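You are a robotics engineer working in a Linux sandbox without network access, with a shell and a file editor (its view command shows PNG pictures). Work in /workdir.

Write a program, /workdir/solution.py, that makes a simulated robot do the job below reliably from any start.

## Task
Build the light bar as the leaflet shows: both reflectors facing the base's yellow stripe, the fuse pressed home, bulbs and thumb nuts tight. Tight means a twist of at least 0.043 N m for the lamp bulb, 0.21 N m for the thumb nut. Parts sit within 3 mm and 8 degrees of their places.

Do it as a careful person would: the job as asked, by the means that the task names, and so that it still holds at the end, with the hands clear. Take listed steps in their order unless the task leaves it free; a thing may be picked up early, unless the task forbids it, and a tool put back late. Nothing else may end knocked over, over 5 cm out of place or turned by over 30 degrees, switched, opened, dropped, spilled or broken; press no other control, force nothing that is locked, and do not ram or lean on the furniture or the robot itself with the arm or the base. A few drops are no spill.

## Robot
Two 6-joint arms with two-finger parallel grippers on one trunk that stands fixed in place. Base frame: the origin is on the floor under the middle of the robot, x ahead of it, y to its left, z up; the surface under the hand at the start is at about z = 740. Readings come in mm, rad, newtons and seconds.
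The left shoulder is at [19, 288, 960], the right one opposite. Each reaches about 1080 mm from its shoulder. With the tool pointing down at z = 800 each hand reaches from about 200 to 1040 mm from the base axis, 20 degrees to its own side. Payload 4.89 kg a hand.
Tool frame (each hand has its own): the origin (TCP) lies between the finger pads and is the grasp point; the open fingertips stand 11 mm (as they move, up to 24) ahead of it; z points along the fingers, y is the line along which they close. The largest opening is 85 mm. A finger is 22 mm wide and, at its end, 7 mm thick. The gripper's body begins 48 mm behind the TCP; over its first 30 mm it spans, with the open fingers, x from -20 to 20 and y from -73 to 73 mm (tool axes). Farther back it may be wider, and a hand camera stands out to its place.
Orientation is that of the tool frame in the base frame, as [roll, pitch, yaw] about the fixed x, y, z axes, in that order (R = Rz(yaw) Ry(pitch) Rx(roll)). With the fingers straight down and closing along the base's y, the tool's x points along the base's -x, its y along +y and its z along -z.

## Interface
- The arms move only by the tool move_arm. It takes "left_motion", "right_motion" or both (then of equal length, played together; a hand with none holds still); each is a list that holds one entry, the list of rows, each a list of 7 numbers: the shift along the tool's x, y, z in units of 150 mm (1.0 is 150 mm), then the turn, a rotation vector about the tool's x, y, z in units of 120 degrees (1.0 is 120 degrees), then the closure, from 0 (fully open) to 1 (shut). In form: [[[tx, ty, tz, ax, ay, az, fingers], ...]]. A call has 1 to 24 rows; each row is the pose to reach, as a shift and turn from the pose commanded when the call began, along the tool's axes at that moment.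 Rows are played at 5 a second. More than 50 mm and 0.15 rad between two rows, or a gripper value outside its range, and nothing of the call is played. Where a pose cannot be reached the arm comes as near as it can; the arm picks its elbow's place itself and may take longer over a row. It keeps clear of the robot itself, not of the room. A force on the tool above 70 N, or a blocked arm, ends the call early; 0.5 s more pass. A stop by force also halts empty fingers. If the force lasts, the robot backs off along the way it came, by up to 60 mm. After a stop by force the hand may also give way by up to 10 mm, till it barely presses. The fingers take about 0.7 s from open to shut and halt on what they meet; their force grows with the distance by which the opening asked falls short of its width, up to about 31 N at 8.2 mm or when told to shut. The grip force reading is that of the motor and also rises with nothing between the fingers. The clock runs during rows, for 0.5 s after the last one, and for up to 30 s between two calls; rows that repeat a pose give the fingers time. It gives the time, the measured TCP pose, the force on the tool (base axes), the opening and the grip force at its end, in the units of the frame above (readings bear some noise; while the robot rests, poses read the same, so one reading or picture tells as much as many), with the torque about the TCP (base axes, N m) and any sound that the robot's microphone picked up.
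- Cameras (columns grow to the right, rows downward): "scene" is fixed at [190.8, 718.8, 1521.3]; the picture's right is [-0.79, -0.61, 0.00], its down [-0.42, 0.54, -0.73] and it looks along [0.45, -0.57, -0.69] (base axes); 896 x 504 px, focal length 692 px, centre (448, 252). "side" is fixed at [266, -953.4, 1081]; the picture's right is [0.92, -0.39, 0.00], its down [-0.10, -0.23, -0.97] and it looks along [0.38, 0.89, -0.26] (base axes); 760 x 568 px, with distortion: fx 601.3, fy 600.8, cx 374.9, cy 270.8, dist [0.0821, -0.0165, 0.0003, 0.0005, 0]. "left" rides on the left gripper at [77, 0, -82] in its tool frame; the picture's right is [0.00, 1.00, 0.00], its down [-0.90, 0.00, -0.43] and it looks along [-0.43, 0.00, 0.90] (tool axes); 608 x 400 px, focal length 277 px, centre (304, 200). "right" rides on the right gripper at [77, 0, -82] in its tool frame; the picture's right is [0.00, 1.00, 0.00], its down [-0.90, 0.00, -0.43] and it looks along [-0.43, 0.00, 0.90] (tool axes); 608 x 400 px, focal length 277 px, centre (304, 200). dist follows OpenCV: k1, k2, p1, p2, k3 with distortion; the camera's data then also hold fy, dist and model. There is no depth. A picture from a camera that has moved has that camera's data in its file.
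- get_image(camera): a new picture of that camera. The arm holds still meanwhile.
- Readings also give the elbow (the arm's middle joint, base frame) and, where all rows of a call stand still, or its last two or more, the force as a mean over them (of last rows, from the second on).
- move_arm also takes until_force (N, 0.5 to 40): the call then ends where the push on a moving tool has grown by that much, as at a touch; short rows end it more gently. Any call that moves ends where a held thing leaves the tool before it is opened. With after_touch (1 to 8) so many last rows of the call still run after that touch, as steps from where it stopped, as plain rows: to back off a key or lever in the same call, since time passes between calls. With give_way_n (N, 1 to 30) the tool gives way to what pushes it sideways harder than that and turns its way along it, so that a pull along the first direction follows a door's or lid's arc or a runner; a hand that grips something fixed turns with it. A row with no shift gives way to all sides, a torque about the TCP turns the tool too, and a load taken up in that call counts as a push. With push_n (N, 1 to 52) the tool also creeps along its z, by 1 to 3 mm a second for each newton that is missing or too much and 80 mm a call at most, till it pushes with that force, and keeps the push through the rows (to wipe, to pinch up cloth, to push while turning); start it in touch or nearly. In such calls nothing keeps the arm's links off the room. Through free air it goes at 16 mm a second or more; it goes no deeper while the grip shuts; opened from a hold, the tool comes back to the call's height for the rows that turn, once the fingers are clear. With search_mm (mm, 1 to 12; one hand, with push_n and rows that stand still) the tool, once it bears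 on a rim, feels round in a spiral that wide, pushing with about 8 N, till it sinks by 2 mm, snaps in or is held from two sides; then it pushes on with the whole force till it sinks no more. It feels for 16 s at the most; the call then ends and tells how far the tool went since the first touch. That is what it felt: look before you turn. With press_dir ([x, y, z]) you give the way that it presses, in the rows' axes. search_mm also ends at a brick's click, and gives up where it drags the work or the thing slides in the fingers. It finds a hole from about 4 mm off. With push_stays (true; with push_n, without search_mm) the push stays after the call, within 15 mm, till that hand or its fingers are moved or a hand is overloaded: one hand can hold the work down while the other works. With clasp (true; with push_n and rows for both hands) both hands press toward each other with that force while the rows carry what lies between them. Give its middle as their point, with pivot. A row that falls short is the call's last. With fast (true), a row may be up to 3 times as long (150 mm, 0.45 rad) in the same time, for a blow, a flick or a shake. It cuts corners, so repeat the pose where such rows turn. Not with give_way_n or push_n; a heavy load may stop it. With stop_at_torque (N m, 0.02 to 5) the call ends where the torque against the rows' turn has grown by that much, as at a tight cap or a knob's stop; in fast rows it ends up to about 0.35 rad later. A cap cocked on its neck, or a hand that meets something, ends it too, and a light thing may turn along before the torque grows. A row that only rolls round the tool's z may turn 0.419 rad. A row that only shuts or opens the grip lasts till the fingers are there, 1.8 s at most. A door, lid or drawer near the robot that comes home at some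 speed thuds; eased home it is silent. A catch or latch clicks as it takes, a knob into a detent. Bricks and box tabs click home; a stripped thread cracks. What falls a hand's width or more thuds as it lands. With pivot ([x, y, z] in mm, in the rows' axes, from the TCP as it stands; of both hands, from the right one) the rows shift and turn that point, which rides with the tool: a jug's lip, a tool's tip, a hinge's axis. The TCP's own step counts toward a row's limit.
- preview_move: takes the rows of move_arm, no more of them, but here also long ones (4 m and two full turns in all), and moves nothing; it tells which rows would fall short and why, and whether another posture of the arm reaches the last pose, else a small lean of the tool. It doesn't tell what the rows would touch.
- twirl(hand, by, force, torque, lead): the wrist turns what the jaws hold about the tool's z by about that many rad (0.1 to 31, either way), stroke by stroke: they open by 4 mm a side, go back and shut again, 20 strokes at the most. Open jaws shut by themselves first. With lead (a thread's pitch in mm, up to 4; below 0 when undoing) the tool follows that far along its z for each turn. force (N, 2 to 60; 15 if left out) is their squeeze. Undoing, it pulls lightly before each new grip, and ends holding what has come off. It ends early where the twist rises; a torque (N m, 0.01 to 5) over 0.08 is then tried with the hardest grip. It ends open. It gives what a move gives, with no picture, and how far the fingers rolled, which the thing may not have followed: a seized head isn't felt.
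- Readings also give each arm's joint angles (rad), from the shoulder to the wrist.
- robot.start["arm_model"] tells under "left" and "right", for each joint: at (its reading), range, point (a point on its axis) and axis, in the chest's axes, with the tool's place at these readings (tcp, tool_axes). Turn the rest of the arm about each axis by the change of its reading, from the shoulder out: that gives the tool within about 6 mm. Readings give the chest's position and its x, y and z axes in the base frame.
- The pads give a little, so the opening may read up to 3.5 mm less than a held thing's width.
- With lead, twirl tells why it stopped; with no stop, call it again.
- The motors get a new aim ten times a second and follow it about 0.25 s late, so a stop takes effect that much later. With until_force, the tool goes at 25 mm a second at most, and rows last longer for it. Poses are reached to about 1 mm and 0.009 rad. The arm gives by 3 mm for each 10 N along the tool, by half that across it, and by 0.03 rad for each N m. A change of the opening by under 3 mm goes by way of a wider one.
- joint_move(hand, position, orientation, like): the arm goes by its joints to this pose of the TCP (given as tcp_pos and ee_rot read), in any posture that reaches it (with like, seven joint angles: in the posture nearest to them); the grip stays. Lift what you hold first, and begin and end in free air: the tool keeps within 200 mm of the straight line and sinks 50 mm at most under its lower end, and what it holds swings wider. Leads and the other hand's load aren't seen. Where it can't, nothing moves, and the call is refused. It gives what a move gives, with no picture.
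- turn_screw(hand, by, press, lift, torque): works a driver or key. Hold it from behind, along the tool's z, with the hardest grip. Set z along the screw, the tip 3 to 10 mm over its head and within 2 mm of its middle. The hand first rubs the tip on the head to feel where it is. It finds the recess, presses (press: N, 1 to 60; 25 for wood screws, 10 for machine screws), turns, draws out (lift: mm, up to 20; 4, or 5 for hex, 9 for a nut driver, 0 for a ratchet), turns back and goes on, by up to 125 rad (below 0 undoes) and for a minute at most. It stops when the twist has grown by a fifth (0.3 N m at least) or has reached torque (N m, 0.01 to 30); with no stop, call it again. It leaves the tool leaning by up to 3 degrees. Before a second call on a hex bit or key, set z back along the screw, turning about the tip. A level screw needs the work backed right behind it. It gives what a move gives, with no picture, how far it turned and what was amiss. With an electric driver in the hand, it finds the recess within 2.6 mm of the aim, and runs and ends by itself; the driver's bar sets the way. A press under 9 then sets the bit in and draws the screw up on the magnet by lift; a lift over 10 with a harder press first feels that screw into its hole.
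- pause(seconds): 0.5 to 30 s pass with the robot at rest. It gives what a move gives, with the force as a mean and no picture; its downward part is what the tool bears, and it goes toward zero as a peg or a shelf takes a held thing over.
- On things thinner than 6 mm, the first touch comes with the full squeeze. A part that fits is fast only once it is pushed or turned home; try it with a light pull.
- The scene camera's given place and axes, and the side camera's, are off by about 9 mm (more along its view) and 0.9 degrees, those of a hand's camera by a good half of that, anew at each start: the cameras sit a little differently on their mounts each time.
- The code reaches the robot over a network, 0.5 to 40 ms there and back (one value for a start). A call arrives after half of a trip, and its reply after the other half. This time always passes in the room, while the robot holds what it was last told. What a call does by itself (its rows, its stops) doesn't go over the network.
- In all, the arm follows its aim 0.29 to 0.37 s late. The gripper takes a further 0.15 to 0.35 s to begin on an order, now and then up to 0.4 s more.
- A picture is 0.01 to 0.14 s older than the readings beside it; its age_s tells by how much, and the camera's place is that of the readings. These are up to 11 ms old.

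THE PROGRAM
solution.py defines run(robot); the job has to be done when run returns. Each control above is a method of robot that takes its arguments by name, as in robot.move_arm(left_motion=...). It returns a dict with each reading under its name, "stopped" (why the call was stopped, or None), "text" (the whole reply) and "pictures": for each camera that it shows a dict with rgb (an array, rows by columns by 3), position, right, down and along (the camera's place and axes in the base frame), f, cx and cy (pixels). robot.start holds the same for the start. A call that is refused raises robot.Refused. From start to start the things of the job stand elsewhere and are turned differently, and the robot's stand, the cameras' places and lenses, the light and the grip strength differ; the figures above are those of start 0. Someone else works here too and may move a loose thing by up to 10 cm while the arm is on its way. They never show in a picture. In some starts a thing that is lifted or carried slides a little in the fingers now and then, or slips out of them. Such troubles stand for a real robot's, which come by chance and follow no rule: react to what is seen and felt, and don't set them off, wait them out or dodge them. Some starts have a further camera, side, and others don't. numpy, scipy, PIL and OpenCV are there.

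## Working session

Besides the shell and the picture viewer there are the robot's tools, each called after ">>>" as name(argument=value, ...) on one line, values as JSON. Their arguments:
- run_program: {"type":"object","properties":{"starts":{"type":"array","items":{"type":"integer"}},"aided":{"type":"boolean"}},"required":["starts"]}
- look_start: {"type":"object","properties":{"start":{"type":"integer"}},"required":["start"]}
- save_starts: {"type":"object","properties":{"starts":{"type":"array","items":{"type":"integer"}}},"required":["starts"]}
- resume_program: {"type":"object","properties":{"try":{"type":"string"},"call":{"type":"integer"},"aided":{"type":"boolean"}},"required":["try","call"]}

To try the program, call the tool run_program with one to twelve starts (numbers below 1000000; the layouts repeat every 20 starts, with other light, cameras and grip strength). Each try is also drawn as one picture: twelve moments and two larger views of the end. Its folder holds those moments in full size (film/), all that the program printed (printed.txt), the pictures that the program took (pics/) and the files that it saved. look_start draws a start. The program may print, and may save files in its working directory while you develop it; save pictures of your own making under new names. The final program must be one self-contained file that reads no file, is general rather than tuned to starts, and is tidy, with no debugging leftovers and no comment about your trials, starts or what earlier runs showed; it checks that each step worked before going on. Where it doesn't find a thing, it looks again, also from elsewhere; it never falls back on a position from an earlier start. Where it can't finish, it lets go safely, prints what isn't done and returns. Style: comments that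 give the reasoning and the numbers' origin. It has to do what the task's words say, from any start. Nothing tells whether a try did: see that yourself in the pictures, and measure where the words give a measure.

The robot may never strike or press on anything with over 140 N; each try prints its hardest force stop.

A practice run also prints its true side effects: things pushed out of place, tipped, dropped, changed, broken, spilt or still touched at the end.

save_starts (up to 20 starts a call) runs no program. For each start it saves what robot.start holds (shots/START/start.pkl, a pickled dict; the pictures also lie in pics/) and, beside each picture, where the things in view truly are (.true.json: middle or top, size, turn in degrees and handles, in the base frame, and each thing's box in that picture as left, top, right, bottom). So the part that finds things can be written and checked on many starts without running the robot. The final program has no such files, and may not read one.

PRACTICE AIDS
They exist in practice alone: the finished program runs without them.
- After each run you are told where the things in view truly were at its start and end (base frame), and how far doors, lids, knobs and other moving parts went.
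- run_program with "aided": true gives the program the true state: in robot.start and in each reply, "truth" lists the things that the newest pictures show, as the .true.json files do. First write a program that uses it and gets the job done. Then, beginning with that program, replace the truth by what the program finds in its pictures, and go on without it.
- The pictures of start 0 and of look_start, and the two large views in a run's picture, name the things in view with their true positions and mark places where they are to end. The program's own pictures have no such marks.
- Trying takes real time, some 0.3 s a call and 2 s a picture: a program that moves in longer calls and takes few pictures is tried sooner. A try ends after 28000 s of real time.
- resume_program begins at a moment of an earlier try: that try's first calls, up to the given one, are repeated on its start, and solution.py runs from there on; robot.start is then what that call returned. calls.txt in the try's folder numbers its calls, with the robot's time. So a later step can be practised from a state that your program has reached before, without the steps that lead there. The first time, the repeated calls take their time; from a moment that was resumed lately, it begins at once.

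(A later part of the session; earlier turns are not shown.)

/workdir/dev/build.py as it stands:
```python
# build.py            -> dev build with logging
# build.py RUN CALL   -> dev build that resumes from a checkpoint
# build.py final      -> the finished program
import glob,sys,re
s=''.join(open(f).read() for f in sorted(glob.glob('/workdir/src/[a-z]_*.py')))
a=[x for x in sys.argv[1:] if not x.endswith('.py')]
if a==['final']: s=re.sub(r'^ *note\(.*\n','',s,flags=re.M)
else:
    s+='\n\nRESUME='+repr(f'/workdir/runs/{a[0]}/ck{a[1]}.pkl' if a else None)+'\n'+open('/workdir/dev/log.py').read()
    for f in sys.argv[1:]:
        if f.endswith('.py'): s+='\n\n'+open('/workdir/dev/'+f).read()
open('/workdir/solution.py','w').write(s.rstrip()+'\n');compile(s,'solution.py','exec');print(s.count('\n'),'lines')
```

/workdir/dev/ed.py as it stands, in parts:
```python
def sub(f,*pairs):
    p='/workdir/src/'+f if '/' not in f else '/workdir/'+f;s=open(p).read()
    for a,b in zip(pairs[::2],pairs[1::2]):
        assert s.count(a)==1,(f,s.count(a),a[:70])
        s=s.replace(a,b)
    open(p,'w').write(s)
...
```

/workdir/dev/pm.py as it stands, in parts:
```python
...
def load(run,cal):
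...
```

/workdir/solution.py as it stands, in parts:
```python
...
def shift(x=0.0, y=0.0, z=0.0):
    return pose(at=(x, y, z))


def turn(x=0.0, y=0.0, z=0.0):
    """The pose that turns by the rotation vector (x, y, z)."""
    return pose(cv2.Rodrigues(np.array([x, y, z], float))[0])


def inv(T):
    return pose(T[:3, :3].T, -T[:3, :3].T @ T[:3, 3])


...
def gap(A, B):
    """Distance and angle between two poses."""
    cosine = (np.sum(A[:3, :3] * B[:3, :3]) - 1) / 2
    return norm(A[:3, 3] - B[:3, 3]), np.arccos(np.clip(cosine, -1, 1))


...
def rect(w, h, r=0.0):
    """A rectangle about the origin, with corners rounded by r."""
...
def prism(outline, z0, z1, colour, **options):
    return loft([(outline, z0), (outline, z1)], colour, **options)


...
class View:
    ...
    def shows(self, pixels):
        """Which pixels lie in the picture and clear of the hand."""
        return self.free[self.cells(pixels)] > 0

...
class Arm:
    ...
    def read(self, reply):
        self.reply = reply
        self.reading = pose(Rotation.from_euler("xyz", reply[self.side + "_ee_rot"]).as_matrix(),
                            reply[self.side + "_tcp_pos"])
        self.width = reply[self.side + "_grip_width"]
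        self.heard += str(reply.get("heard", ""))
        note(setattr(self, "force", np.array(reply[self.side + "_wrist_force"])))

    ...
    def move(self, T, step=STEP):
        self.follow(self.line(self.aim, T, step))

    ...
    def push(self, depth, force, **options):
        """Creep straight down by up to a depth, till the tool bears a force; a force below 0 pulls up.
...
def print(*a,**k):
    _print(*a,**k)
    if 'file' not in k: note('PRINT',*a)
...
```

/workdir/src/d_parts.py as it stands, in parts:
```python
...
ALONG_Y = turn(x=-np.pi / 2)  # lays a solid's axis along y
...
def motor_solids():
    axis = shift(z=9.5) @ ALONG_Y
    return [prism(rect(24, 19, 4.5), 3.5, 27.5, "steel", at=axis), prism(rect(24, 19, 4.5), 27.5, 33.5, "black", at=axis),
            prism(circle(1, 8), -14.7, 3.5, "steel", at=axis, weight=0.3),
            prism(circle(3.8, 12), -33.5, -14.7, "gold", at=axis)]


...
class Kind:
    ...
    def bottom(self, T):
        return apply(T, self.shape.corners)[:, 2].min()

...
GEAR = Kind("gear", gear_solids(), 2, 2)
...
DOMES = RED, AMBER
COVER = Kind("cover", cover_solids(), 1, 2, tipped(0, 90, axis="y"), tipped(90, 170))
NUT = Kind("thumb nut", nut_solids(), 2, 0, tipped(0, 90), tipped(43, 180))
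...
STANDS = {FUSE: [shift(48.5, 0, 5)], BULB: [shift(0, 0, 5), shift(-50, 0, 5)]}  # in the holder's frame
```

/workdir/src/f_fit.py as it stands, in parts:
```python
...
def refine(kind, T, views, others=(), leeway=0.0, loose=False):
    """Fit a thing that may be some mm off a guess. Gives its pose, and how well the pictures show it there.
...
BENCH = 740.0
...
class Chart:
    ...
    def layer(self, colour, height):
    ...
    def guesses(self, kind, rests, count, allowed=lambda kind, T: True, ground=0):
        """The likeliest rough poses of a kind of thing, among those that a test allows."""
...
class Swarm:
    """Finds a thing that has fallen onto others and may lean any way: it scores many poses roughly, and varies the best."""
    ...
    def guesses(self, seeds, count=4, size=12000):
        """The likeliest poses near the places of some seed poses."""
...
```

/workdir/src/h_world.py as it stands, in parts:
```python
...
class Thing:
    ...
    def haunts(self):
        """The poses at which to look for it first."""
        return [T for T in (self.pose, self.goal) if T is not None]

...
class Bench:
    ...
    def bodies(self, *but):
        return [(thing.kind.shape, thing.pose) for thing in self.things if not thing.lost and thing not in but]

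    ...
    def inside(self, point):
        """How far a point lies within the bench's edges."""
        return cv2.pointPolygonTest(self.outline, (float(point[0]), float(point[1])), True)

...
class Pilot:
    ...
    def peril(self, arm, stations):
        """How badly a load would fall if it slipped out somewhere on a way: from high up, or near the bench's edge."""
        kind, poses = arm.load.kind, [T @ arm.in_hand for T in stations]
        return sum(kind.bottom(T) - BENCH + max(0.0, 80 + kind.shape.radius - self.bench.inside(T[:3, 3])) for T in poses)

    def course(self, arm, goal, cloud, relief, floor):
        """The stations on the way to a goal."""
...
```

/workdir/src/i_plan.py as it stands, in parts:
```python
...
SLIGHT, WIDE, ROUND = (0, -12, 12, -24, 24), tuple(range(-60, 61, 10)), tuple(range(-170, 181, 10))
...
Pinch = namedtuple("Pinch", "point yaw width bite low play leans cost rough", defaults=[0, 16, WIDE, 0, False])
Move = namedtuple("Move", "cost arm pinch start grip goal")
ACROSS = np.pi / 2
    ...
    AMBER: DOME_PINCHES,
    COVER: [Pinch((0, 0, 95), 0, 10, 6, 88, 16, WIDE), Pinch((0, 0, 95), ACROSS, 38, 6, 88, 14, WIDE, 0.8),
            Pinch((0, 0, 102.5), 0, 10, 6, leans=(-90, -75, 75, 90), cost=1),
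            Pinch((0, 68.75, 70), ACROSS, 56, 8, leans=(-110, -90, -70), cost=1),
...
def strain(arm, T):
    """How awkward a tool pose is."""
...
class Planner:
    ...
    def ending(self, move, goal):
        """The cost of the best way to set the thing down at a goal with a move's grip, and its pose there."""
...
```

```bash
cd /workdir/src; cat k_handler.py l_fitter.py
```

```text
# ---------------------------------------------------------------------------
# Taking things, and putting them in their seats
# ---------------------------------------------------------------------------

class Seat:
    """A part's place on the base, or on the holder.

    Its gates are the heights above it at which the part enters a close fit,
    and proud is how far above it the part comes to rest before it is fastened.
    """

    def __init__(self, host, kind, place, gates, proud=0.0):
        self.host, self.kind, self.place, self.gates, self.proud = host, kind, place, gates, proud
        self.thing, self.attempts = None, 0
        self.proven = False  # whether its part was in doubt, and was found here all the same

    @property
    def pose(self):
        return self.host.pose @ self.place

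    @property
    def done(self):
        return bool(self.thing and self.thing.seated)

    def holds(self, thing):
        """Whether a thing is seen to sit here, with some margin to the job's 3 mm and 8 degrees."""
        return not thing.lost and alike(self.kind, thing.pose, self.pose, 2.6, deg(5))


STUDS = Shape([lathe([(2.9, ROOF), (2.9, STUD_TOP - 2), (2, STUD_TOP)], "steel", 12, at=shift(y=side * STUD_Y))
               for side in BOTH], 0.7)


class Handler:
    def __init__(self, pilot, scout):
        self.pilot, self.scout, self.bench = pilot, scout, pilot.bench

    def sight(self, thing, views, leeway=6.0, least=LIKELY):
        """Measure a thing anew. Gives whether it is still about where it was."""
        T, merit = refine(thing.kind, thing.pose, views, self.bench.bodies(thing), leeway)
        note("sight", thing.kind.name, (T - thing.pose)[:3, 3], np.degrees(yaw_of(T @ inv(thing.pose))).round(2), round(merit, 2))
        if merit > least:
            self.bench.place(thing, T)
        return merit > least

    def locate(self, seat, views):
        """Measure anew what a seat belongs to. Under the domes, little but the studs shows of the base."""
        host = seat.host
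        if seat.kind in (COVER, NUT):
            others = self.bench.bodies(host)
            T = fit(STUDS, host.pose, views, (0.3, 0.3, 1e-3, 1e-5, 1e-5, 0.002), others=others)
            note("studs", (T - host.pose)[:3, 3], np.degrees(yaw_of(T @ inv(host.pose))).round(2), round(edge_match(STUDS, T, views, others), 2))
            if edge_match(STUDS, T, views, others) > LIKELY:
                self.bench.place(host, T)
        elif not self.sight(host, views, least=SURE) and seat.kind not in DOMES:
            host.lose("is not where it was")

    # Taking

    def approach(self, thing, goal, upright, least):
        """Bring a hand over a thing, and plan its move from what that hand's camera sees."""
        move = Planner(self.pilot, thing).next_move(goal, upright)
        for _ in range(4):
            views = self.scout.end_view(move.arm, thing) if thing.kind in DOMES else []
            views.append(self.scout.picture(move.arm, shift(z=50) @ move.start @ move.grip))
            if not self.sight(thing, views, least=least):
                thing.lose("is not where it was")
            thing.pose = right_way_round(thing.kind, thing.pose, views, self.bench.bodies(thing))
            self.scout.watch(views[-1])
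            seen, move = move, Planner(self.pilot, thing).next_move(goal, upright)
            if move.arm is seen.arm:
                break
        note("move", move.arm.side, round(move.cost, 2), move.pinch.width, np.degrees(np.pi - tilt_of(move.start @ move.grip)).round(), np.degrees(np.pi - tilt_of(move.goal @ move.grip)).round(), move.goal[:3, 3])
        return move

    def take(self, thing, move):
        arm, pinch, tool = move.arm, move.pinch, move.start @ move.grip
        arm.fingers(pinch.width + pinch.play)
        self.pilot.travel(arm, tool)
        if arm.feel(tool) and gap(arm.pose, tool)[0] > 2.5:
            thing.lose("could not be reached: the fingers met something")
        arm.settle(tool, 0.8)
        miss = inv(arm.pose) @ tool
        arm.fingers(13 if thing.kind is BULB else 0)  # glass gets three quarters of the full squeeze
        note("gripped", arm.width, pinch.width)
        if not (3 if pinch.rough else pinch.width - 3.5) < arm.width < pinch.width + 3.5:
            thing.lose("is not between the fingers")
        # The pads centre the part and square it up.
        arm.in_hand = shift(miss[0, 3], 0, miss[2, 3]) @ turn(y=rotvec(miss)[1]) @ inv(move.grip)
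        arm.load, arm.held = thing, arm.width

    def measure(self, move):
        """See how the part lies in the hand. Gives the picture, and how well it shows the part."""
        arm, thing = move.arm, move.arm.load
        view = arm.look()
        T, merit = refine_held(thing.kind, view.tool @ arm.in_hand, view, self.bench.bodies(thing), move.pinch.point)
        if merit > LIKELY:
            thing.pose, arm.in_hand = T, inv(view.tool) @ T
        return view, merit

    # Putting down

    def let_go(self, move):
        arm = move.arm
        arm.load = None
        arm.fingers(move.pinch.width + move.pinch.play)
        self.pilot.travel(arm, shift(z=45) @ arm.aim)

    def set_down(self, move):
        """Leave the held thing on the bench or in the holder, at the move's goal."""
        arm, thing, holder = move.arm, move.arm.load, self.bench.holder
        places = [place for place in STANDS.get(thing.kind, ()) if not holder.lost and gap(holder.pose @ place, move.goal)[0] < 1]
        if places:
            self.insert(move, Seat(holder, thing.kind, places[0], [10]))
        else:
            self.pilot.travel(arm, move.goal @ inv(arm.in_hand))
            self.measure(move)
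            if not arm.feel(shift(z=4) @ move.goal @ inv(arm.in_hand), 3):
                arm.push(7, 3)
        self.let_go(move)
        thing.pose = move.goal
        thing.lost = move.pinch.rough or not self.sight(thing, [arm.look()])

    def recover(self, move):
        """After trouble, get the hand empty and into free air."""
        arm = move.arm
        with suppress(Trouble):
            arm.pause(1.0)  # if the part has gone, the fingers shut meanwhile
            if arm.load:
                return self.set_down(Planner(self.pilot, arm.load).refuge(move))
        with suppress(Trouble):
            if arm.load:  # as a last resort, it is lowered onto whatever is below
                arm.load.lost = True
                arm.feel(at_height(arm.aim, BENCH), 3)
        with suppress(Trouble):
            self.let_go(move)

    # Inserting

    def seat_pose(self, arm, seat):
        """The tool's pose with the held part on its seat, turned no more than needed."""
        T = seat.pose
        if seat.kind is REFLECTOR:  # it has to fit both the post and the pins of the gear, which has some play
            gear = self.gear_under(seat).pose
            T = shift(*(gear - T)[:2, 3] * 0.7) @ T @ turn(z=wrap(yaw_of(gear) - yaw_of(T), np.pi))
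        spin = yaw_of(inv(T) @ arm.pose @ arm.in_hand)
        if seat.kind.fold:
            spin -= wrap(spin, 2 * np.pi / seat.kind.fold)
        return T @ turn(z=spin) @ inv(arm.in_hand)

    def gear_under(self, seat):
        return min((part for part in self.bench.parts if part.kind is GEAR), key=lambda gear: gap(gear.pose, seat.pose)[0])

    def height(self, arm, seat):
        return (arm.pose @ arm.in_hand - seat.pose)[2, 3]

    def line_up(self, move, seat):
        """One picture tells both how the part lies in the hand and where its seat is, so the camera's errors cancel."""
        view, merit = self.measure(move)
        if merit < LIKELY / 2:  # over the black base, the mirror hardly shows
            raise Trouble(f"the {seat.kind.name} has shifted in the fingers")
        self.locate(seat, [view])
        return view

    def lower(self, move, seat):
        """Thread the part through the seat's gates. Gives whether it went all the way."""
        arm = move.arm
        for gate in seat.gates:
            if arm.feel(shift(z=gate + 3) @ self.seat_pose(arm, seat)):
                note("early touch", self.height(arm, seat))
                return False
            self.line_up(move, seat)
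            arm.settle(shift(z=gate + 3) @ self.seat_pose(arm, seat))
        note("before push", (arm.pose @ arm.in_hand - seat.pose)[:3, 3])
        for options in ({}, {"search_mm": 3}, {}):  # the base is loose, so the push stays light
            arm.push(0 if options else self.height(arm, seat), 5, **options)
            note("pushed", options, (arm.pose @ arm.in_hand - seat.pose)[:3, 3], arm.force)
            if self.height(arm, seat) < seat.proud + 2.2:  # the lowest ledge that a part can catch on is 4 mm high
                return True
        return False

    def insert(self, move, seat):
        arm = move.arm
        for _ in range(2):
            # From 30 mm above the first gate, the camera sees the seat past the part.
            self.pilot.travel(arm, shift(z=seat.gates[0] + 30) @ move.goal @ inv(arm.in_hand))
            view = self.line_up(move, seat)
            if seat.kind is REFLECTOR:
                self.sight(self.gear_under(seat), [view], 0)
            above = at_height(self.seat_pose(arm, seat), arm.aim[2, 3] - 5)
            if gap(above, arm.aim)[0] > 5.5 and arm.reaches(above):
                arm.move(above)
            if self.lower(move, seat):
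                return
        raise Trouble(f"the {seat.kind.name} does not go into its place")


# ---------------------------------------------------------------------------
# The assembly
# ---------------------------------------------------------------------------

def leaflet_steps(base):
    """The seats in the leaflet's order; those of one step may be filled either way round."""
    def on_posts(kind, z, *tops, proud=0.0):
        gates = [top - z for top in (*tops, POST_TOP)]
        return [Seat(base, kind, shift(side * POST_X, 0, z), gates, proud) for side in BOTH]

    return [
        on_posts(BUSH, FLOOR),
        on_posts(GEAR, FLOOR + 10),
        [Seat(base, MOTOR, shift(side * CRADLE_X, CRADLE_Y - 18.5, CRADLE_BED), [5]) for side in BOTH],
        on_posts(BULB, 37, proud=5.5),
        on_posts(REFLECTOR, FLOOR + 20, 85),
        [Seat(base, FUSE, SOCKET @ shift(z=FLOOR), [10], 6.5)],
        [Seat(base, MIRROR, DIAGONAL @ shift(z=FLOOR), [12])],
        [Seat(base, RED, HALF @ shift(96.5, 0, FLOOR), [10])],
        [Seat(base, AMBER, shift(96.5, 0, FLOOR), [10])],
        [Seat(base, COVER, shift(z=22.5), [87, 18])],
        [Seat(base, NUT, shift(0, side * STUD_Y, 111), [14], 6.0) for side in BOTH],
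    ]


# The torques are about half as much again as the job asks for.
Thread = namedtuple("Thread", "lead torque")
THREADS = {BULB: Thread(3.0, 0.075), NUT: Thread(1.0, 0.32)}


class Fitter:
    ATTEMPTS = 12  # grips for one seat

    def __init__(self, robot):
        self.bench = Bench()
        self.pilot = Pilot(robot, self.bench)
        self.scout = Scout(self.pilot)
        self.handler = Handler(self.pilot, self.scout)
        self.steps = leaflet_steps(self.bench.base)
        self.seats = [seat for step in self.steps for seat in step]
        self.shaken = False  # whether a part may have struck the work

    # Fastening

    @staticmethod
    def twirl(arm, thread, way, angle):
        """Twirl a part down its thread, or with way -1 up it, by up to an angle. Gives how far, and what stopped it."""
        rolled, stopped = 0.0, None
        while not stopped and rolled < angle:
            reply = arm.call("twirl", hand=arm.side, by=25 * way, force=12, lead=thread.lead * way,
                             torque=thread.torque * (1 if way > 0 else 2))
            rolled += max(1.0, abs(reply["fingers rolled"]))
            stopped = reply["stopped"]
        return rolled, stopped or ""

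    def screw(self, arm, seat):
        """Twirl the held part down till the twist shows it tight. One that binds early is cocked."""
        thread, thing, arm.load = THREADS[seat.kind], arm.load, None
        length = 2 * np.pi * seat.proud / thread.lead
        rolled, stopped = self.twirl(arm, thread, 1, length + 20)
        note("twirl", stopped, rolled, self.handler.height(arm, seat))
        note(after_screw(self, arm, seat, thing))
        if "torque asked for" not in stopped or rolled < 0.7 * length:
            thing.lose("did not run down its thread")

    def unscrew(self, arm, seat):
        """Take a part off a thread on which it did not get tight."""
        thread, thing, arm.load = THREADS[seat.kind], arm.load, None
        self.twirl(arm, thread, -1, 2 * np.pi * seat.proud / thread.lead + 8)
        arm.fingers(arm.held - 6)
        arm.load = thing
        if arm.feel(shift(z=10) @ arm.aim, 3):  # a harder pull would lift the base
            arm.load = None
            thing.lose("is stuck on its thread")

    def press(self, arm, seat):
        """Press the held fuse till it snaps in, which takes about 15 N, and try it with a light pull."""
        for force in (10, 16, 22, 28, 34):
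            if force < 25 or not self.snapped():
                arm.push(2, force)
                note("press", force, self.handler.height(arm, seat), arm.force)
        arm.push(2, 3)
        height = self.handler.height(arm, seat)
        arm.push(2, -2)
        if not self.snapped() or self.handler.height(arm, seat) > height + 1.5:
            raise Trouble("the fuse did not snap in")
        arm.push(2, 3)

    def snapped(self):
        return any("snap" in arm.heard for arm in self.pilot.arms)

    # One seat

    def confirm(self, seat, views):
        thing = seat.thing
        thing.pose = min(twins(thing.kind, seat.pose), key=lambda T: gap(T, thing.pose)[1])
        seen = self.handler.sight(thing, views, 3)
        note("SEATED" if not thing.seated else "CHECKED", seat.kind.name, seen, (inv(seat.pose) @ thing.pose)[:3, 3], np.degrees(yaw_of(inv(seat.pose) @ thing.pose)).round(1))
        if not (seen and seat.holds(thing)):
            thing.lose("does not seem to sit in its place")
        thing.seated = True

    def inspect(self, point):
        """Look the work over round a point: a part that only lies in its seat may have been knocked."""
        views = self.scout.close_ups(point)
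        self.handler.sight(self.bench.base, views)
        for seat in self.seats:
            if (seat.done and not seat.proven and seat.kind in (MOTOR, REFLECTOR, MIRROR, *DOMES, COVER)
                    and edge_span(seat.kind.shape, seat.thing.pose, views, self.bench.bodies(seat.thing)) > 250):
                self.confirm(seat, views)

    def install(self, move, seat):
        arm, thing = move.arm, move.arm.load
        entered = alike(seat.kind, move.start, seat.pose, *MOUTH)  # on an earlier attempt
        if entered and seat.kind in THREADS:
            self.unscrew(arm, seat)
        if not (entered and seat.kind is FUSE):
            self.handler.insert(move, seat)
        if seat.kind in THREADS:
            self.screw(arm, seat)
        elif seat.kind is FUSE:
            self.press(arm, seat)
        elif seat.kind is REFLECTOR and abs(angle := yaw_of(seat.pose @ inv(thing.pose))) > deg(2):
            arm.move(about(seat.pose[:3, 3], turn(z=angle)) @ arm.aim)  # its gear turns along
        seat.thing = thing
        self.handler.let_go(move)
        views = [arm.look()]
        self.handler.locate(seat, views)
        self.confirm(seat, views)

    def choose(self, seat):
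        """The loose part for a seat; of two, the one on the seat's side."""
        things = [part for part in self.bench.parts if part.kind is seat.kind and not (part.seated or part.lost)]
        if not things or seat.host.lost:
            raise LookupError(f"the {(seat.host if things else seat).kind.name} is nowhere to be seen")
        return max(things, key=lambda thing: (BASE in self.bench.beneath(thing.kind, thing.pose),
                                              thing.pose[1, 3] * (seat.pose - seat.host.pose)[1, 3]))

    def advance(self, seat):
        """Grip a part once, and put it into its seat or on its way there."""
        seat.thing, thing = None, self.choose(seat)
        thing.goal = seat.pose
        if self.shaken and seat.kind in (*DOMES, COVER):  # the last chance before the work is covered
            self.inspect(seat.pose[:3, 3])
        if seat.kind in (*DOMES, COVER, NUT):  # held, these hide their seats, so the same camera measures the base first
            arm = Planner(self.pilot, thing).next_move(seat.pose, seat.kind in THREADS).arm
            self.handler.locate(seat, self.scout.gaze(arm, seat.pose[:3, 3], 0, 170 if seat.kind is NUT else 250))
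        move = self.handler.approach(thing, seat.pose, seat.kind in THREADS, LIKELY if seat.attempts > 1 else 0.35)
        try:
            self.handler.take(thing, move)
            if alike(seat.kind, move.goal, seat.pose, 1, 0.1):
                self.install(move, seat)
            else:
                self.handler.set_down(move)
        except Trouble:
            self.shaken = True
            self.handler.recover(move)
            raise

    # The whole job

    def next_seat(self):
        """The first seat still to be filled, or None. Of two, the hand that is over the bench does its own first."""
        for seat in self.seats:
            if seat.thing and not seat.done:  # it was in doubt, and has been looked for since
                seat.thing.seated = seat.proven = seat.holds(seat.thing)
        side = -sum(arm.sign for arm in self.pilot.parked)
        for step in self.steps:
            if empty := [seat for seat in step if not seat.done]:
                return max(empty, key=lambda seat: (seat.attempts, side * seat.pose[1, 3]))
        return None

    def build(self):
        """Fill the seats one after another, whatever slips or is moved meanwhile."""
        self.scout.survey()
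        while seat := self.next_seat():
            note(checkpoint(self))
            note("=====", seat.kind.name, seat.attempts)
            seat.attempts += 1
            if seat.attempts > self.ATTEMPTS:
                raise LookupError(f"no way was found to fit the {seat.kind.name}")
            try:
                self.advance(seat)
            except Trouble as trouble:
                print(f"Trying again: {trouble}.")
            self.scout.search()

    def finish(self):
        note(checkpoint(self))
        for arm in self.pilot.arms:
            with suppress(Trouble):
                self.pilot.park(arm)
        undone = [seat.kind.name for seat in self.seats if not seat.done]
        print(f"Not fitted: {', '.join(undone)}." if undone else "The light bar is built.")


def run(robot):
    fitter = Fitter(robot)
    try:
        fitter.build()
    except (Trouble, LookupError) as trouble:
        print(f"Stopping: {trouble}.")
    fitter.finish()
```

```bash
cd /workdir/dev; python build.py final; awk 'length>120{print FILENAME": "FNR": "length": "$0}' ../solution.py; python -m pyflakes ../solution.py 2>&1 | head; cat ed.py; cat log.py; ls ../runs | tail -20
```

```text
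2144 lines
../solution.py: 334: 122:     return [prism(rect(24, 19, 4.5), 3.5, 27.5, "steel", at=axis), prism(rect(24, 19, 4.5), 27.5, 33.5, "black", at=axis),
../solution.py: 731: 123:     """A dome's ends differ only in that one is closed, and in that the rib is off centre. Other poses stay as they are."""
../solution.py: 875: 121:                     score += cv2.filter2D(self.layer(colour, level + ground), -1, kernel, borderType=cv2.BORDER_CONSTANT)
../solution.py: 890: 124:     """Finds a thing that has fallen onto others and may lean any way: it scores many poses roughly, and varies the best."""
../solution.py: 1303: 122:         return sum(kind.bottom(T) - BENCH + max(0.0, 80 + kind.shape.radius - self.bench.inside(T[:3, 3])) for T in poses)
../solution.py: 1339: 129:                     part.lost |= not part.seated and part is not arm.load and not part.lost and gap(part.pose, arm.pose)[0] < 300
../solution.py: 1361: 121: DOME_PINCHES = [Pinch((7.5, 0, 102), 0, 12, 8, 93.5, 20, WIDE), Pinch((7.5, 0, 102), ACROSS, 74, 8, 93.5, 11, WIDE, 0.8)]
../solution.py: 1470: 123:                     yield Move(pinch.width / 10 + abs(aside) / 8 + strain(arm, T), arm, pinch, start, inv(start) @ T, None)
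../solution.py: 1520: 121:             cost, goal = min((self.ending(move, halt) for halt in halts), key=lambda way: way[0], default=(np.inf, None))
../solution.py: 1680: 121:         known = (thing.pose for thing in self.bench.things if thing.kind is kind and not thing.lost and thing not in but)
../solution.py: 1714: 129:         finds = [refine(kind, U, views, others, 3, True) for U in [T] + thing.haunts() + Swarm(kind, views, others).guesses([T])]
../solution.py: 1739: 123:         """Look for all that is missing: round its last place, and then over the whole bench, from new places each time."""
../solution.py: 1866: 130:         places = [place for place in STANDS.get(thing.kind, ()) if not holder.lost and gap(holder.pose @ place, move.goal)[0] < 1]
../solution.py: 1906: 123:         return min((part for part in self.bench.parts if part.kind is GEAR), key=lambda gear: gap(gear.pose, seat.pose)[0])
../solution.py: 2089: 121:         if seat.kind in (*DOMES, COVER, NUT):  # held, these hide their seats, so the same camera measures the base first
python3.13: No module named pyflakes
def sub(f,*pairs):
    p='/workdir/src/'+f if '/' not in f else '/workdir/'+f;s=open(p).read()
    for a,b in zip(pairs[::2],pairs[1::2]):
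        assert s.count(a)==1,(f,s.count(a),a[:70])
        s=s.replace(a,b)
    open(p,'w').write(s)
def between(f,a,b,new):
    p='/workdir/src/'+f;s=open(p).read();i=s.index(a);j=s.index(b,i) if b else len(s)
    open(p,'w').write(s[:i]+new+s[j:])
import pickle,time,re,traceback,resource,os
np.set_printoptions(suppress=True,precision=2,linewidth=170);cv2.setNumThreads(1)
class Logged:
    def __init__(s,r): s.r=r;s.start=r.start;s.Refused=r.Refused;s.n=0;s.f=open('log.txt','w');s.seen=set();s.keys=set(r.start);s.truth(r.start)
    def truth(s,r):
        t=r.get('truth') or []
        if isinstance(t,dict): t=t.get('things') or [x for v in t.values() for x in (v.get('things',[]) if isinstance(v,dict) else v)]
        for x in t:
            try: k=(x['name'],tuple(x['centre']),x.get('yaw'),x.get('tilt'),tuple(x.get('foot_top_z',())))
            except Exception: k=(str(x)[:200],)
            if k not in s.seen: s.seen.add(k);print('#T',*k,file=s.f,flush=True)
    def __getattr__(s,name):
        def f(**k):
            s.n+=1
            r=getattr(s.r,name)(**k)
            h=k.get('hand') or ('left' if 'left_motion' in k else 'right' if 'right_motion' in k else None)
            o={a:b for a,b in k.items() if 'motion' not in a and a!='press_dir'}
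            extra=[l for l in r['text'].split('\n') if l.strip() and not re.match(r'(time|left_|right_|chest|truth|stopped|left joints|right joints)',l)]
            new={a:b for a,b in r.items() if a not in s.keys and not re.match('left_|right_|truth|left joints|right joints',a)}
            if h:
                n=len(k[h+'_motion'][0]) if h+'_motion' in k else ''
                print(s.n,name,h,n,o or '',f"t={r['time']}",r[h+'_tcp_pos'],r[h+'_ee_rot'],'F',r[h+'_wrist_force'],'M',r[h+'_moment'],'w',r[h+'_grip_width'],r[h+'_grasp_force'],r['stopped'] or '',' | '.join(extra)[:400],str(new)[:300] if new else '',file=s.f,flush=True)
            else: print(s.n,name,o,str(new)[:300] if new else '',file=s.f,flush=True)
            try: s.truth(r)
            except Exception as e: print('#T?',e,file=s.f)
            return r
        return f
_LOG=None;_VIEWS=[]
def after_screw(*a): pass
def note(*a):
    if len(a)!=1 or a[0] is not None: print('##',*a,file=_LOG.f,flush=True)
def checkpoint(F):
    b=F.bench
    pickle.dump(dict(things=[{k:v for k,v in vars(t).items() if k!='kind'} for t in b.things],outline=b.outline,seats=[b.things.index(s.thing) if s.thing else None for s in F.seats],arms=[dict(m=vars(a.mounting),bias=a.bias,closure=a.closure,parked=a in F.pilot.parked) for a in F.pilot.arms]),open(f'ck{_LOG.n}.pkl','wb'))
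    note('checkpoint',_LOG.n)
_look=Arm.look
def _logged_look(a):
    v=_look(a);b=_F.bench
    _VIEWS.append(dict(side=a.side,width=a.width,offset=a.mounting.offset,slack=a.mounting.slack,bench=a.mounting.bench,call=_LOG.n,load=b.things.index(a.load) if a.load else None,in_hand=a.in_hand,things=[(t.kind.name,t.pose,t.lost,t.seated) for t in b.things]))
    note('view',len(_VIEWS)-1);pickle.dump(_VIEWS,open('views.pkl','wb'));return v
Arm.look=_logged_look
_run=run;_init=Fitter.__init__
def _logged_init(F,robot):
    global _F
    _init(F,robot);_F=F
    if RESUME:
        d=pickle.load(open(RESUME,'rb'));robot.n=int(re.findall(r'ck(\d+)',RESUME)[0]);F.bench.outline=d['outline'];F.scout.survey=lambda:None
        for t,x in zip(F.bench.things,d['things']): vars(t).update(x)
        for s,x in zip(F.seats,d['seats']): s.thing=x and F.bench.things[x]
        for a,x in zip(F.pilot.arms,d['arms']):
            vars(a.mounting).update(x['m']);a.bias=x['bias'];a.closure=x['closure'];a.aim=a.pose
            if x['parked']: F.pilot.parked.add(a)
Fitter.__init__=_logged_init
_print=print
def print(*a,**k):
    _print(*a,**k)
    if 'file' not in k: note('PRINT',*a)
class Overtime(BaseException): pass
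_search=Scout.search
def _timed_search(S,*a):
    if time.time()-_T0>LIMIT: raise Overtime
    return _search(S,*a)
Scout.search=_timed_search;LIMIT=5400
def run(robot):
    global _LOG,_T0
    _LOG=Logged(robot);_T0=time.time()
    try: _run(_LOG)
    except Overtime: print('OVERTIME')
    print('real',round(time.time()-_T0),'cpu',round(time.process_time()),'MB',resource.getrusage(0).ru_maxrss//1000)
013_start103
013_start104
013_start105
013_start112
013_start113
013_start114
013_start115
013_start116
013_start117
014_start106
014_start107
014_start108
014_start109
014_start110
014_start111
014_start118
014_start119
014_start120
014_start134
015_start120
```

```bash
cd /workdir/dev; cp -r ../src ../tmp/src015; cat > /tmp/e.py <<'EOF'
from ed import *
sub('d_parts.py',
'''    return [prism(rect(24, 19, 4.5), 3.5, 27.5, "steel", at=axis), prism(rect(24, 19, 4.5), 27.5, 33.5, "black", at=axis),
''','''    return [prism(can, 3.5, 27.5, "steel", at=axis), prism(can, 27.5, 33.5, "black", at=axis),
''',
'''    axis = shift(z=9.5) @ ALONG_Y
''','''    axis, can = shift(z=9.5) @ ALONG_Y, rect(24, 19, 4.5)
''')
sub('f_fit.py',
'''    """A dome's ends differ only in that one is closed, and in that the rib is off centre. Other poses stay as they are."""
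''','''    """Turns a dome's pose round if need be: its ends differ only in that one is closed, and the rib is off centre."""
''',
'''                    score += cv2.filter2D(self.layer(colour, level + ground), -1, kernel, borderType=cv2.BORDER_CONSTANT)
''','''                    layer = self.layer(colour, level + ground)
                    score += cv2.filter2D(layer, -1, kernel, borderType=cv2.BORDER_CONSTANT)
''',
'''    """Finds a thing that has fallen onto others and may lean any way: it scores many poses roughly, and varies the best."""
''','''    """Finds a thing that lies on others and may lean any way: it scores many poses roughly, and varies the best."""
''')
sub('h_world.py',
'''        kind, poses = arm.load.kind, [T @ arm.in_hand for T in stations]
        return sum(kind.bottom(T) - BENCH + max(0.0, 80 + kind.shape.radius - self.bench.inside(T[:3, 3])) for T in poses)
''','''        kind, poses = arm.load.kind, [T @ arm.in_hand for T in stations]
        verge = 80 + kind.shape.radius
        return sum(kind.bottom(T) - BENCH + max(0.0, verge - self.bench.inside(T[:3, 3])) for T in poses)
''',
'''                    part.lost |= not part.seated and part is not arm.load and not part.lost and gap(part.pose, arm.pose)[0] < 300
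''','''                    if not (part.seated or part.lost or part is arm.load):
                        part.lost = gap(part.pose, arm.pose)[0] < 300
''')
sub('i_plan.py',
'''DOME_PINCHES = [Pinch((7.5, 0, 102), 0, 12, 8, 93.5, 20, WIDE), Pinch((7.5, 0, 102), ACROSS, 74, 8, 93.5, 11, WIDE, 0.8)]
''','''DOME_PINCHES = [Pinch((7.5, 0, 102), 0, 12, 8, 93.5, 20), Pinch((7.5, 0, 102), ACROSS, 74, 8, 93.5, 11, cost=0.8)]
''',
'''    COVER: [Pinch((0, 0, 95), 0, 10, 6, 88, 16, WIDE), Pinch((0, 0, 95), ACROSS, 38, 6, 88, 14, WIDE, 0.8),
''','''    COVER: [Pinch((0, 0, 95), 0, 10, 6, 88), Pinch((0, 0, 95), ACROSS, 38, 6, 88, 14, cost=0.8),
            # Once it has fallen over: by the edge of its rib, across a leg, and by the foot of a leg.
''',
'''                for arm in self.pilot.arms:
                    yield Move(pinch.width / 10 + abs(aside) / 8 + strain(arm, T), arm, pinch, start, inv(start) @ T, None)
''','''                for arm in self.pilot.arms:
                    cost = pinch.width / 10 + abs(aside) / 8 + strain(arm, T)
                    yield Move(cost, arm, pinch, start, inv(start) @ T, None)
''',
'''            cost, goal = min((self.ending(move, halt) for halt in halts), key=lambda way: way[0], default=(np.inf, None))
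''','''            ways = (self.ending(move, halt) for halt in halts)
            cost, goal = min(ways, key=lambda way: way[0], default=(np.inf, None))
''')
sub('j_scout.py',
'''        known = (thing.pose for thing in self.bench.things if thing.kind is kind and not thing.lost and thing not in but)
''','''        known = (U for shape, U in self.bench.bodies(*but) if shape is kind.shape)
''',
'''        finds = [refine(kind, U, views, others, 3, True) for U in [T] + thing.haunts() + Swarm(kind, views, others).guesses([T])]
''','''        guesses = [T] + thing.haunts() + Swarm(kind, views, others).guesses([T])
        finds = [refine(kind, U, views, others, 3, True) for U in guesses]
''',
'''        """Look for all that is missing: round its last place, and then over the whole bench, from new places each time."""
''','''        """Look for all that is missing: round its last place, then over the whole bench, from new places each time."""
''')
sub('k_handler.py',
'''        places = [place for place in STANDS.get(thing.kind, ()) if not holder.lost and gap(holder.pose @ place, move.goal)[0] < 1]
''','''        places = [place for place in STANDS.get(thing.kind, ())
                  if not holder.lost and gap(holder.pose @ place, move.goal)[0] < 1]
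''',
'''        return min((part for part in self.bench.parts if part.kind is GEAR), key=lambda gear: gap(gear.pose, seat.pose)[0])
''','''        gears = (part for part in self.bench.parts if part.kind is GEAR)
        return min(gears, key=lambda gear: gap(gear.pose, seat.pose)[0])
''')
sub('l_fitter.py',
'''        if seat.kind in (*DOMES, COVER, NUT):  # held, these hide their seats, so the same camera measures the base first
''','''        if seat.kind in (*DOMES, COVER, NUT):  # held, these hide their seats, so that camera measures the base first
''',
'''# The torques are about half as much again as the job asks for.
''','''# The leads are in mm a turn. The torques are half as much again as the job's 0.043 and 0.21 N m, or a
# little more: the reading bears about 0.01 N m of noise.
''')
EOF
PYTHONPATH=. python /tmp/e.py; python build.py final; awk 'length>120{print FILENAME": "FNR": "length": "$0}' ../solution.py; cat mock.py | head -60; grep -n "re\.\b" ../solution.py | head
```

```text
2154 lines
# kinematic stand-in for the robot, with perfect vision: tests the logic only.  mock.py START SEED CHANCE
exec(open('/workdir/dev/common.py').read())
import types,time
s,seed,chance=int(sys.argv[1]),int(sys.argv[2]),float(sys.argv[3]);R=np.random.default_rng(seed)
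QUIET='v' not in sys.argv
def note(*a):
    if a[0] is not None and (not QUIET or a[0] in('move','ways')): print('   ',*a)
def checkpoint(*a):pass
after_screw=checkpoint
def footprint(shape,T): return cv2.convexHull(np.float32(apply(T,shape.corners)[:,:2]))
def edge_span(*a): return 0
o,found=pickle.load(open(f'/workdir/tmp/det{s}.pkl','rb'))
W=[types.SimpleNamespace(kind=KINDS[n],pose=T,fast=False) for n,T in found];B=next(w for w in W if w.kind is BASE);HO=next(w for w in W if w.kind is HOLDER)
SEATS=[x for st in leaflet_steps(B) for x in st]+[Seat(HO,k,p,[10]) for k in STANDS for p in STANDS[k]]
def seat_of(w): return next((x for x in SEATS if x.kind is w.kind and alike(w.kind,at_height(w.pose,x.pose[2,3]),x.pose,1.6,.08)),None)
def support(w):
    x=seat_of(w)
    if x: return w.pose[2,3]-x.pose[2,3]-(0 if w.fast else x.proud)
    p=apply(inv(B.pose),apply(w.pose,w.kind.shape.middle))
    return w.kind.bottom(w.pose)-BENCH-FLOOR*(abs(p[0])<177 and abs(p[1])<71)
def free_spot(w,r,base_ok=False):
    for _ in range(300):
        p=apply(w.pose,w.kind.shape.middle)[:2]+R.uniform(-r,r,2);r+=.3
        if 420<p[0]<900 and abs(p[1])<560 and all(cv2.pointPolygonTest(footprint(v.kind.shape,v.pose),p.tolist(),True)<-w.kind.shape.radius or (v is B and base_ok and cv2.pointPolygonTest(footprint(v.kind.shape,v.pose),p.tolist(),True)>w.kind.shape.radius+4) for v in W if v is not w): return p
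    return p
class Robot:
    class Refused(Exception):pass
    def __init__(r):
        r.start=pickle.load(open(f'/workdir/shots/{s}/start.pkl','rb'));r.t=0;r.n=0
        r.T={h:pose(Rotation.from_euler('xyz',r.start[h+'_ee_rot']).as_matrix(),r.start[h+'_tcp_pos']) for h in('left','right')};r.off={h:np.zeros(3) for h in r.T};r.w={h:85. for h in r.T};r.load={h:None for h in r.T}
    def real(r,h): return shift(*r.off[h])@r.T[h]
    def reply(r,stopped=None,text=''):
        r.n+=1;d=dict(stopped=stopped,text=text,time=r.t,heard='snap'*any(w.kind is FUSE and w.fast for w in W))
        for h in r.T:
            T=r.real(h);d.update({h+'_tcp_pos':T[:3,3].tolist(),h+'_ee_rot':Rotation.from_matrix(T[:3,:3]).as_euler('xyz').tolist(),h+'_grip_width':r.w[h],h+'_wrist_force':[0,0,0],h+'_moment':[0,0,0]})
        return d
    def pause(r,seconds): r.t+=seconds;return r.reply()
    def get_image(r,camera):
        C=r.real(camera)@MOUNT;d=r.reply()
        if R.random()<chance/8 and r.n>100:
            L=[w for w in W if w.kind in PARTS and abs(w.kind.bottom(w.pose)-BENCH)<1 and not any(l and l[0] is w for l in r.load.values())]
            if L: w=min(L,key=lambda w:gap(w.pose,C)[0]);p=free_spot(w,70);w.pose=shift(*p-apply(w.pose,w.kind.shape.middle)[:2])@w.pose;print('  * moved',w.kind.name)
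        d['pictures']={camera:dict(rgb=np.full((400,608,3),(140,168,143),np.uint8),position=C[:3,3],right=C[:3,0],down=C[:3,1],along=C[:3,2],f=277,cx=304,cy=200)};return d
    def carry(r,h):
        if r.load[h]: r.load[h][0].pose=r.real(h)@r.load[h][1]
    def drop(r,h,slip=False):
        w=r.load[h][0];r.load[h]=None;d=support(w)
        if d>12:
            p=free_spot(w,15,True);rest=w.kind.rests[R.integers(len(w.kind.rests))];w.pose=shift(*p,BENCH)@turn(z=R.uniform(0,7))@rest;print('  * fell',w.kind.name,round(d),'tilt',round(np.degrees(tilt_of(rest))),'' if slip else 'RELEASED IN AIR');d=support(w)
        w.pose=shift(z=-d)@w.pose
    def move_arm(r,**k):
        h='left' if 'left_motion' in k else 'right';rows=k[h+'_motion'][0];T0=r.T[h];prev=EYE;assert 1<=len(rows)<=24
        for row in rows:
            S=shift(*np.array(row[:3])*150)@turn(*np.array(row[3:6])*deg(120));d,a=gap(prev,S);prev=S
            assert d<=50 and a<=.15 and all(type(v) is float for v in row),(d,a,row)
        if gap(prev,EYE)[0]>.3: r.off[h]=R.normal(0,.45,3)
        r.t+=.5
        for row in rows:
            T=T0@shift(*np.array(row[:3])*150)@turn(*np.array(row[3:6])*deg(120));step=gap(T,r.T[h])[0];r.t+=max(.2,step/25*('until_force' in k))
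            if 'push_n' in k:
128:    hub = np.broadcast_to(here.mean(1, keepdims=True), here.shape)
898:        self.index = self.random.choice(len(share), 200, p=share / share.sum())
```

```bash
cd /workdir/dev; sed -i '/^import re$/d' ../src/a_geom.py; python build.py final; cat > /tmp/un.py <<'EOF'
import ast,re,collections
s=open('/workdir/solution.py').read();t=ast.parse(s)
loads=collections.Counter();stores=collections.Counter()
for n in ast.walk(t):
    if isinstance(n,ast.Name): (loads if isinstance(n.ctx,ast.Load) else stores)[n.id]+=1
    elif isinstance(n,ast.Attribute): (loads if isinstance(n.ctx,ast.Load) else stores)[n.attr]+=1
    elif isinstance(n,(ast.FunctionDef,ast.ClassDef)): stores[n.name]+=1
    elif isinstance(n,ast.alias): stores[n.asname or n.name]+=1
    elif isinstance(n,ast.arg): stores[n.arg]+=1
print('unused',[k for k in stores if not loads[k]])
for f in ast.walk(t):
    if isinstance(f,ast.FunctionDef):
        L={n.id for n in ast.walk(f) if isinstance(n,ast.Name) and isinstance(n.ctx,ast.Load)}
        S={n.id for n in ast.walk(f) if isinstance(n,ast.Name) and isinstance(n.ctx,ast.Store)}|{a.arg for a in f.args.args}
        if S-L-{'_','self'}: print(f.name,S-L-{'_','self'})
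EOF
python /tmp/un.py; head -30 ../solution.py; grep -n "note\b\|checkpoint\|after_screw" ../solution.py; (time python mock.py 8 1 0 | tail -3) 2>&1 | tail -7;  (time python mock.py 0 1 0.3 | tail -3) 2>&1 | tail -7
```

```text
2153 lines
unused ['run', '__init__', '_']
import itertools
from collections import namedtuple
from contextlib import suppress
from functools import cache, cached_property

import cv2
import numpy as np
from scipy.spatial.transform import Rotation

# ---------------------------------------------------------------------------
# Poses: 4 x 4 matrices, in mm and rad
# ---------------------------------------------------------------------------

deg = np.radians
norm = np.linalg.norm
EYE = np.eye(4)


def unit(v):
    return v / np.maximum(norm(v, axis=-1, keepdims=True), 1e-9)


def cross(a, b):
    """Of two single vectors; many times faster than numpy's."""
    return np.array([a[1] * b[2] - a[2] * b[1], a[2] * b[0] - a[0] * b[2], a[0] * b[1] - a[1] * b[0]])


def pose(rot=None, at=(0, 0, 0)):
    T = np.eye(4)
    if rot is not None:
    ways thumb nut [(10, 1191, 155), (11, 1383, 155), (11, 1303, 155), (12, 1617, 155), (13, 1610, 155), (13, 1585, 155), (13, 1649, 155), (16, 2010, 155)]
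The light bar is built.
calls 529 sim 1111 cpu 17 unseated []

real	0m17.587s
user	0m28.977s
sys	0m0.247s
    ways thumb nut [(10, 1093, 155), (12, 1409, 155), (11, 1300, 155), (15, 1780, 155), (12, 1530, 155), (11, 1309, 155), (13, 1532, 155), (13, 1617, 155), (16, 2033, 155)]
The light bar is built.
calls 585 sim 1198 cpu 19 unseated []

real	0m19.798s
user	0m33.015s
sys	0m0.169s
```

```bash
cd /workdir/dev; cat > /tmp/e.py <<'EOF'
from ed import *
sub('a_geom.py','''import itertools
''','''"""Builds the light bar as its leaflet shows.

The hand cameras are calibrated on the base, and every part is then found by fitting its shape to their
pictures. Step by step, a part is measured again from near, gripped, measured in the hand together with
its seat, and lowered with a light push. Bulbs and thumb nuts are twirled to a torque, and the fuse is pressed
till it snaps in. A last look confirms each seat. Whatever slips, or is not where it was, is searched for.

Lengths are in mm, angles in rad and forces in N, unless a comment says otherwise.
"""

import itertools
''')
EOF
PYTHONPATH=. python /tmp/e.py; python build.py final; cp ../solution.py ../tmp/final016.py
```

```text
2163 lines
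```

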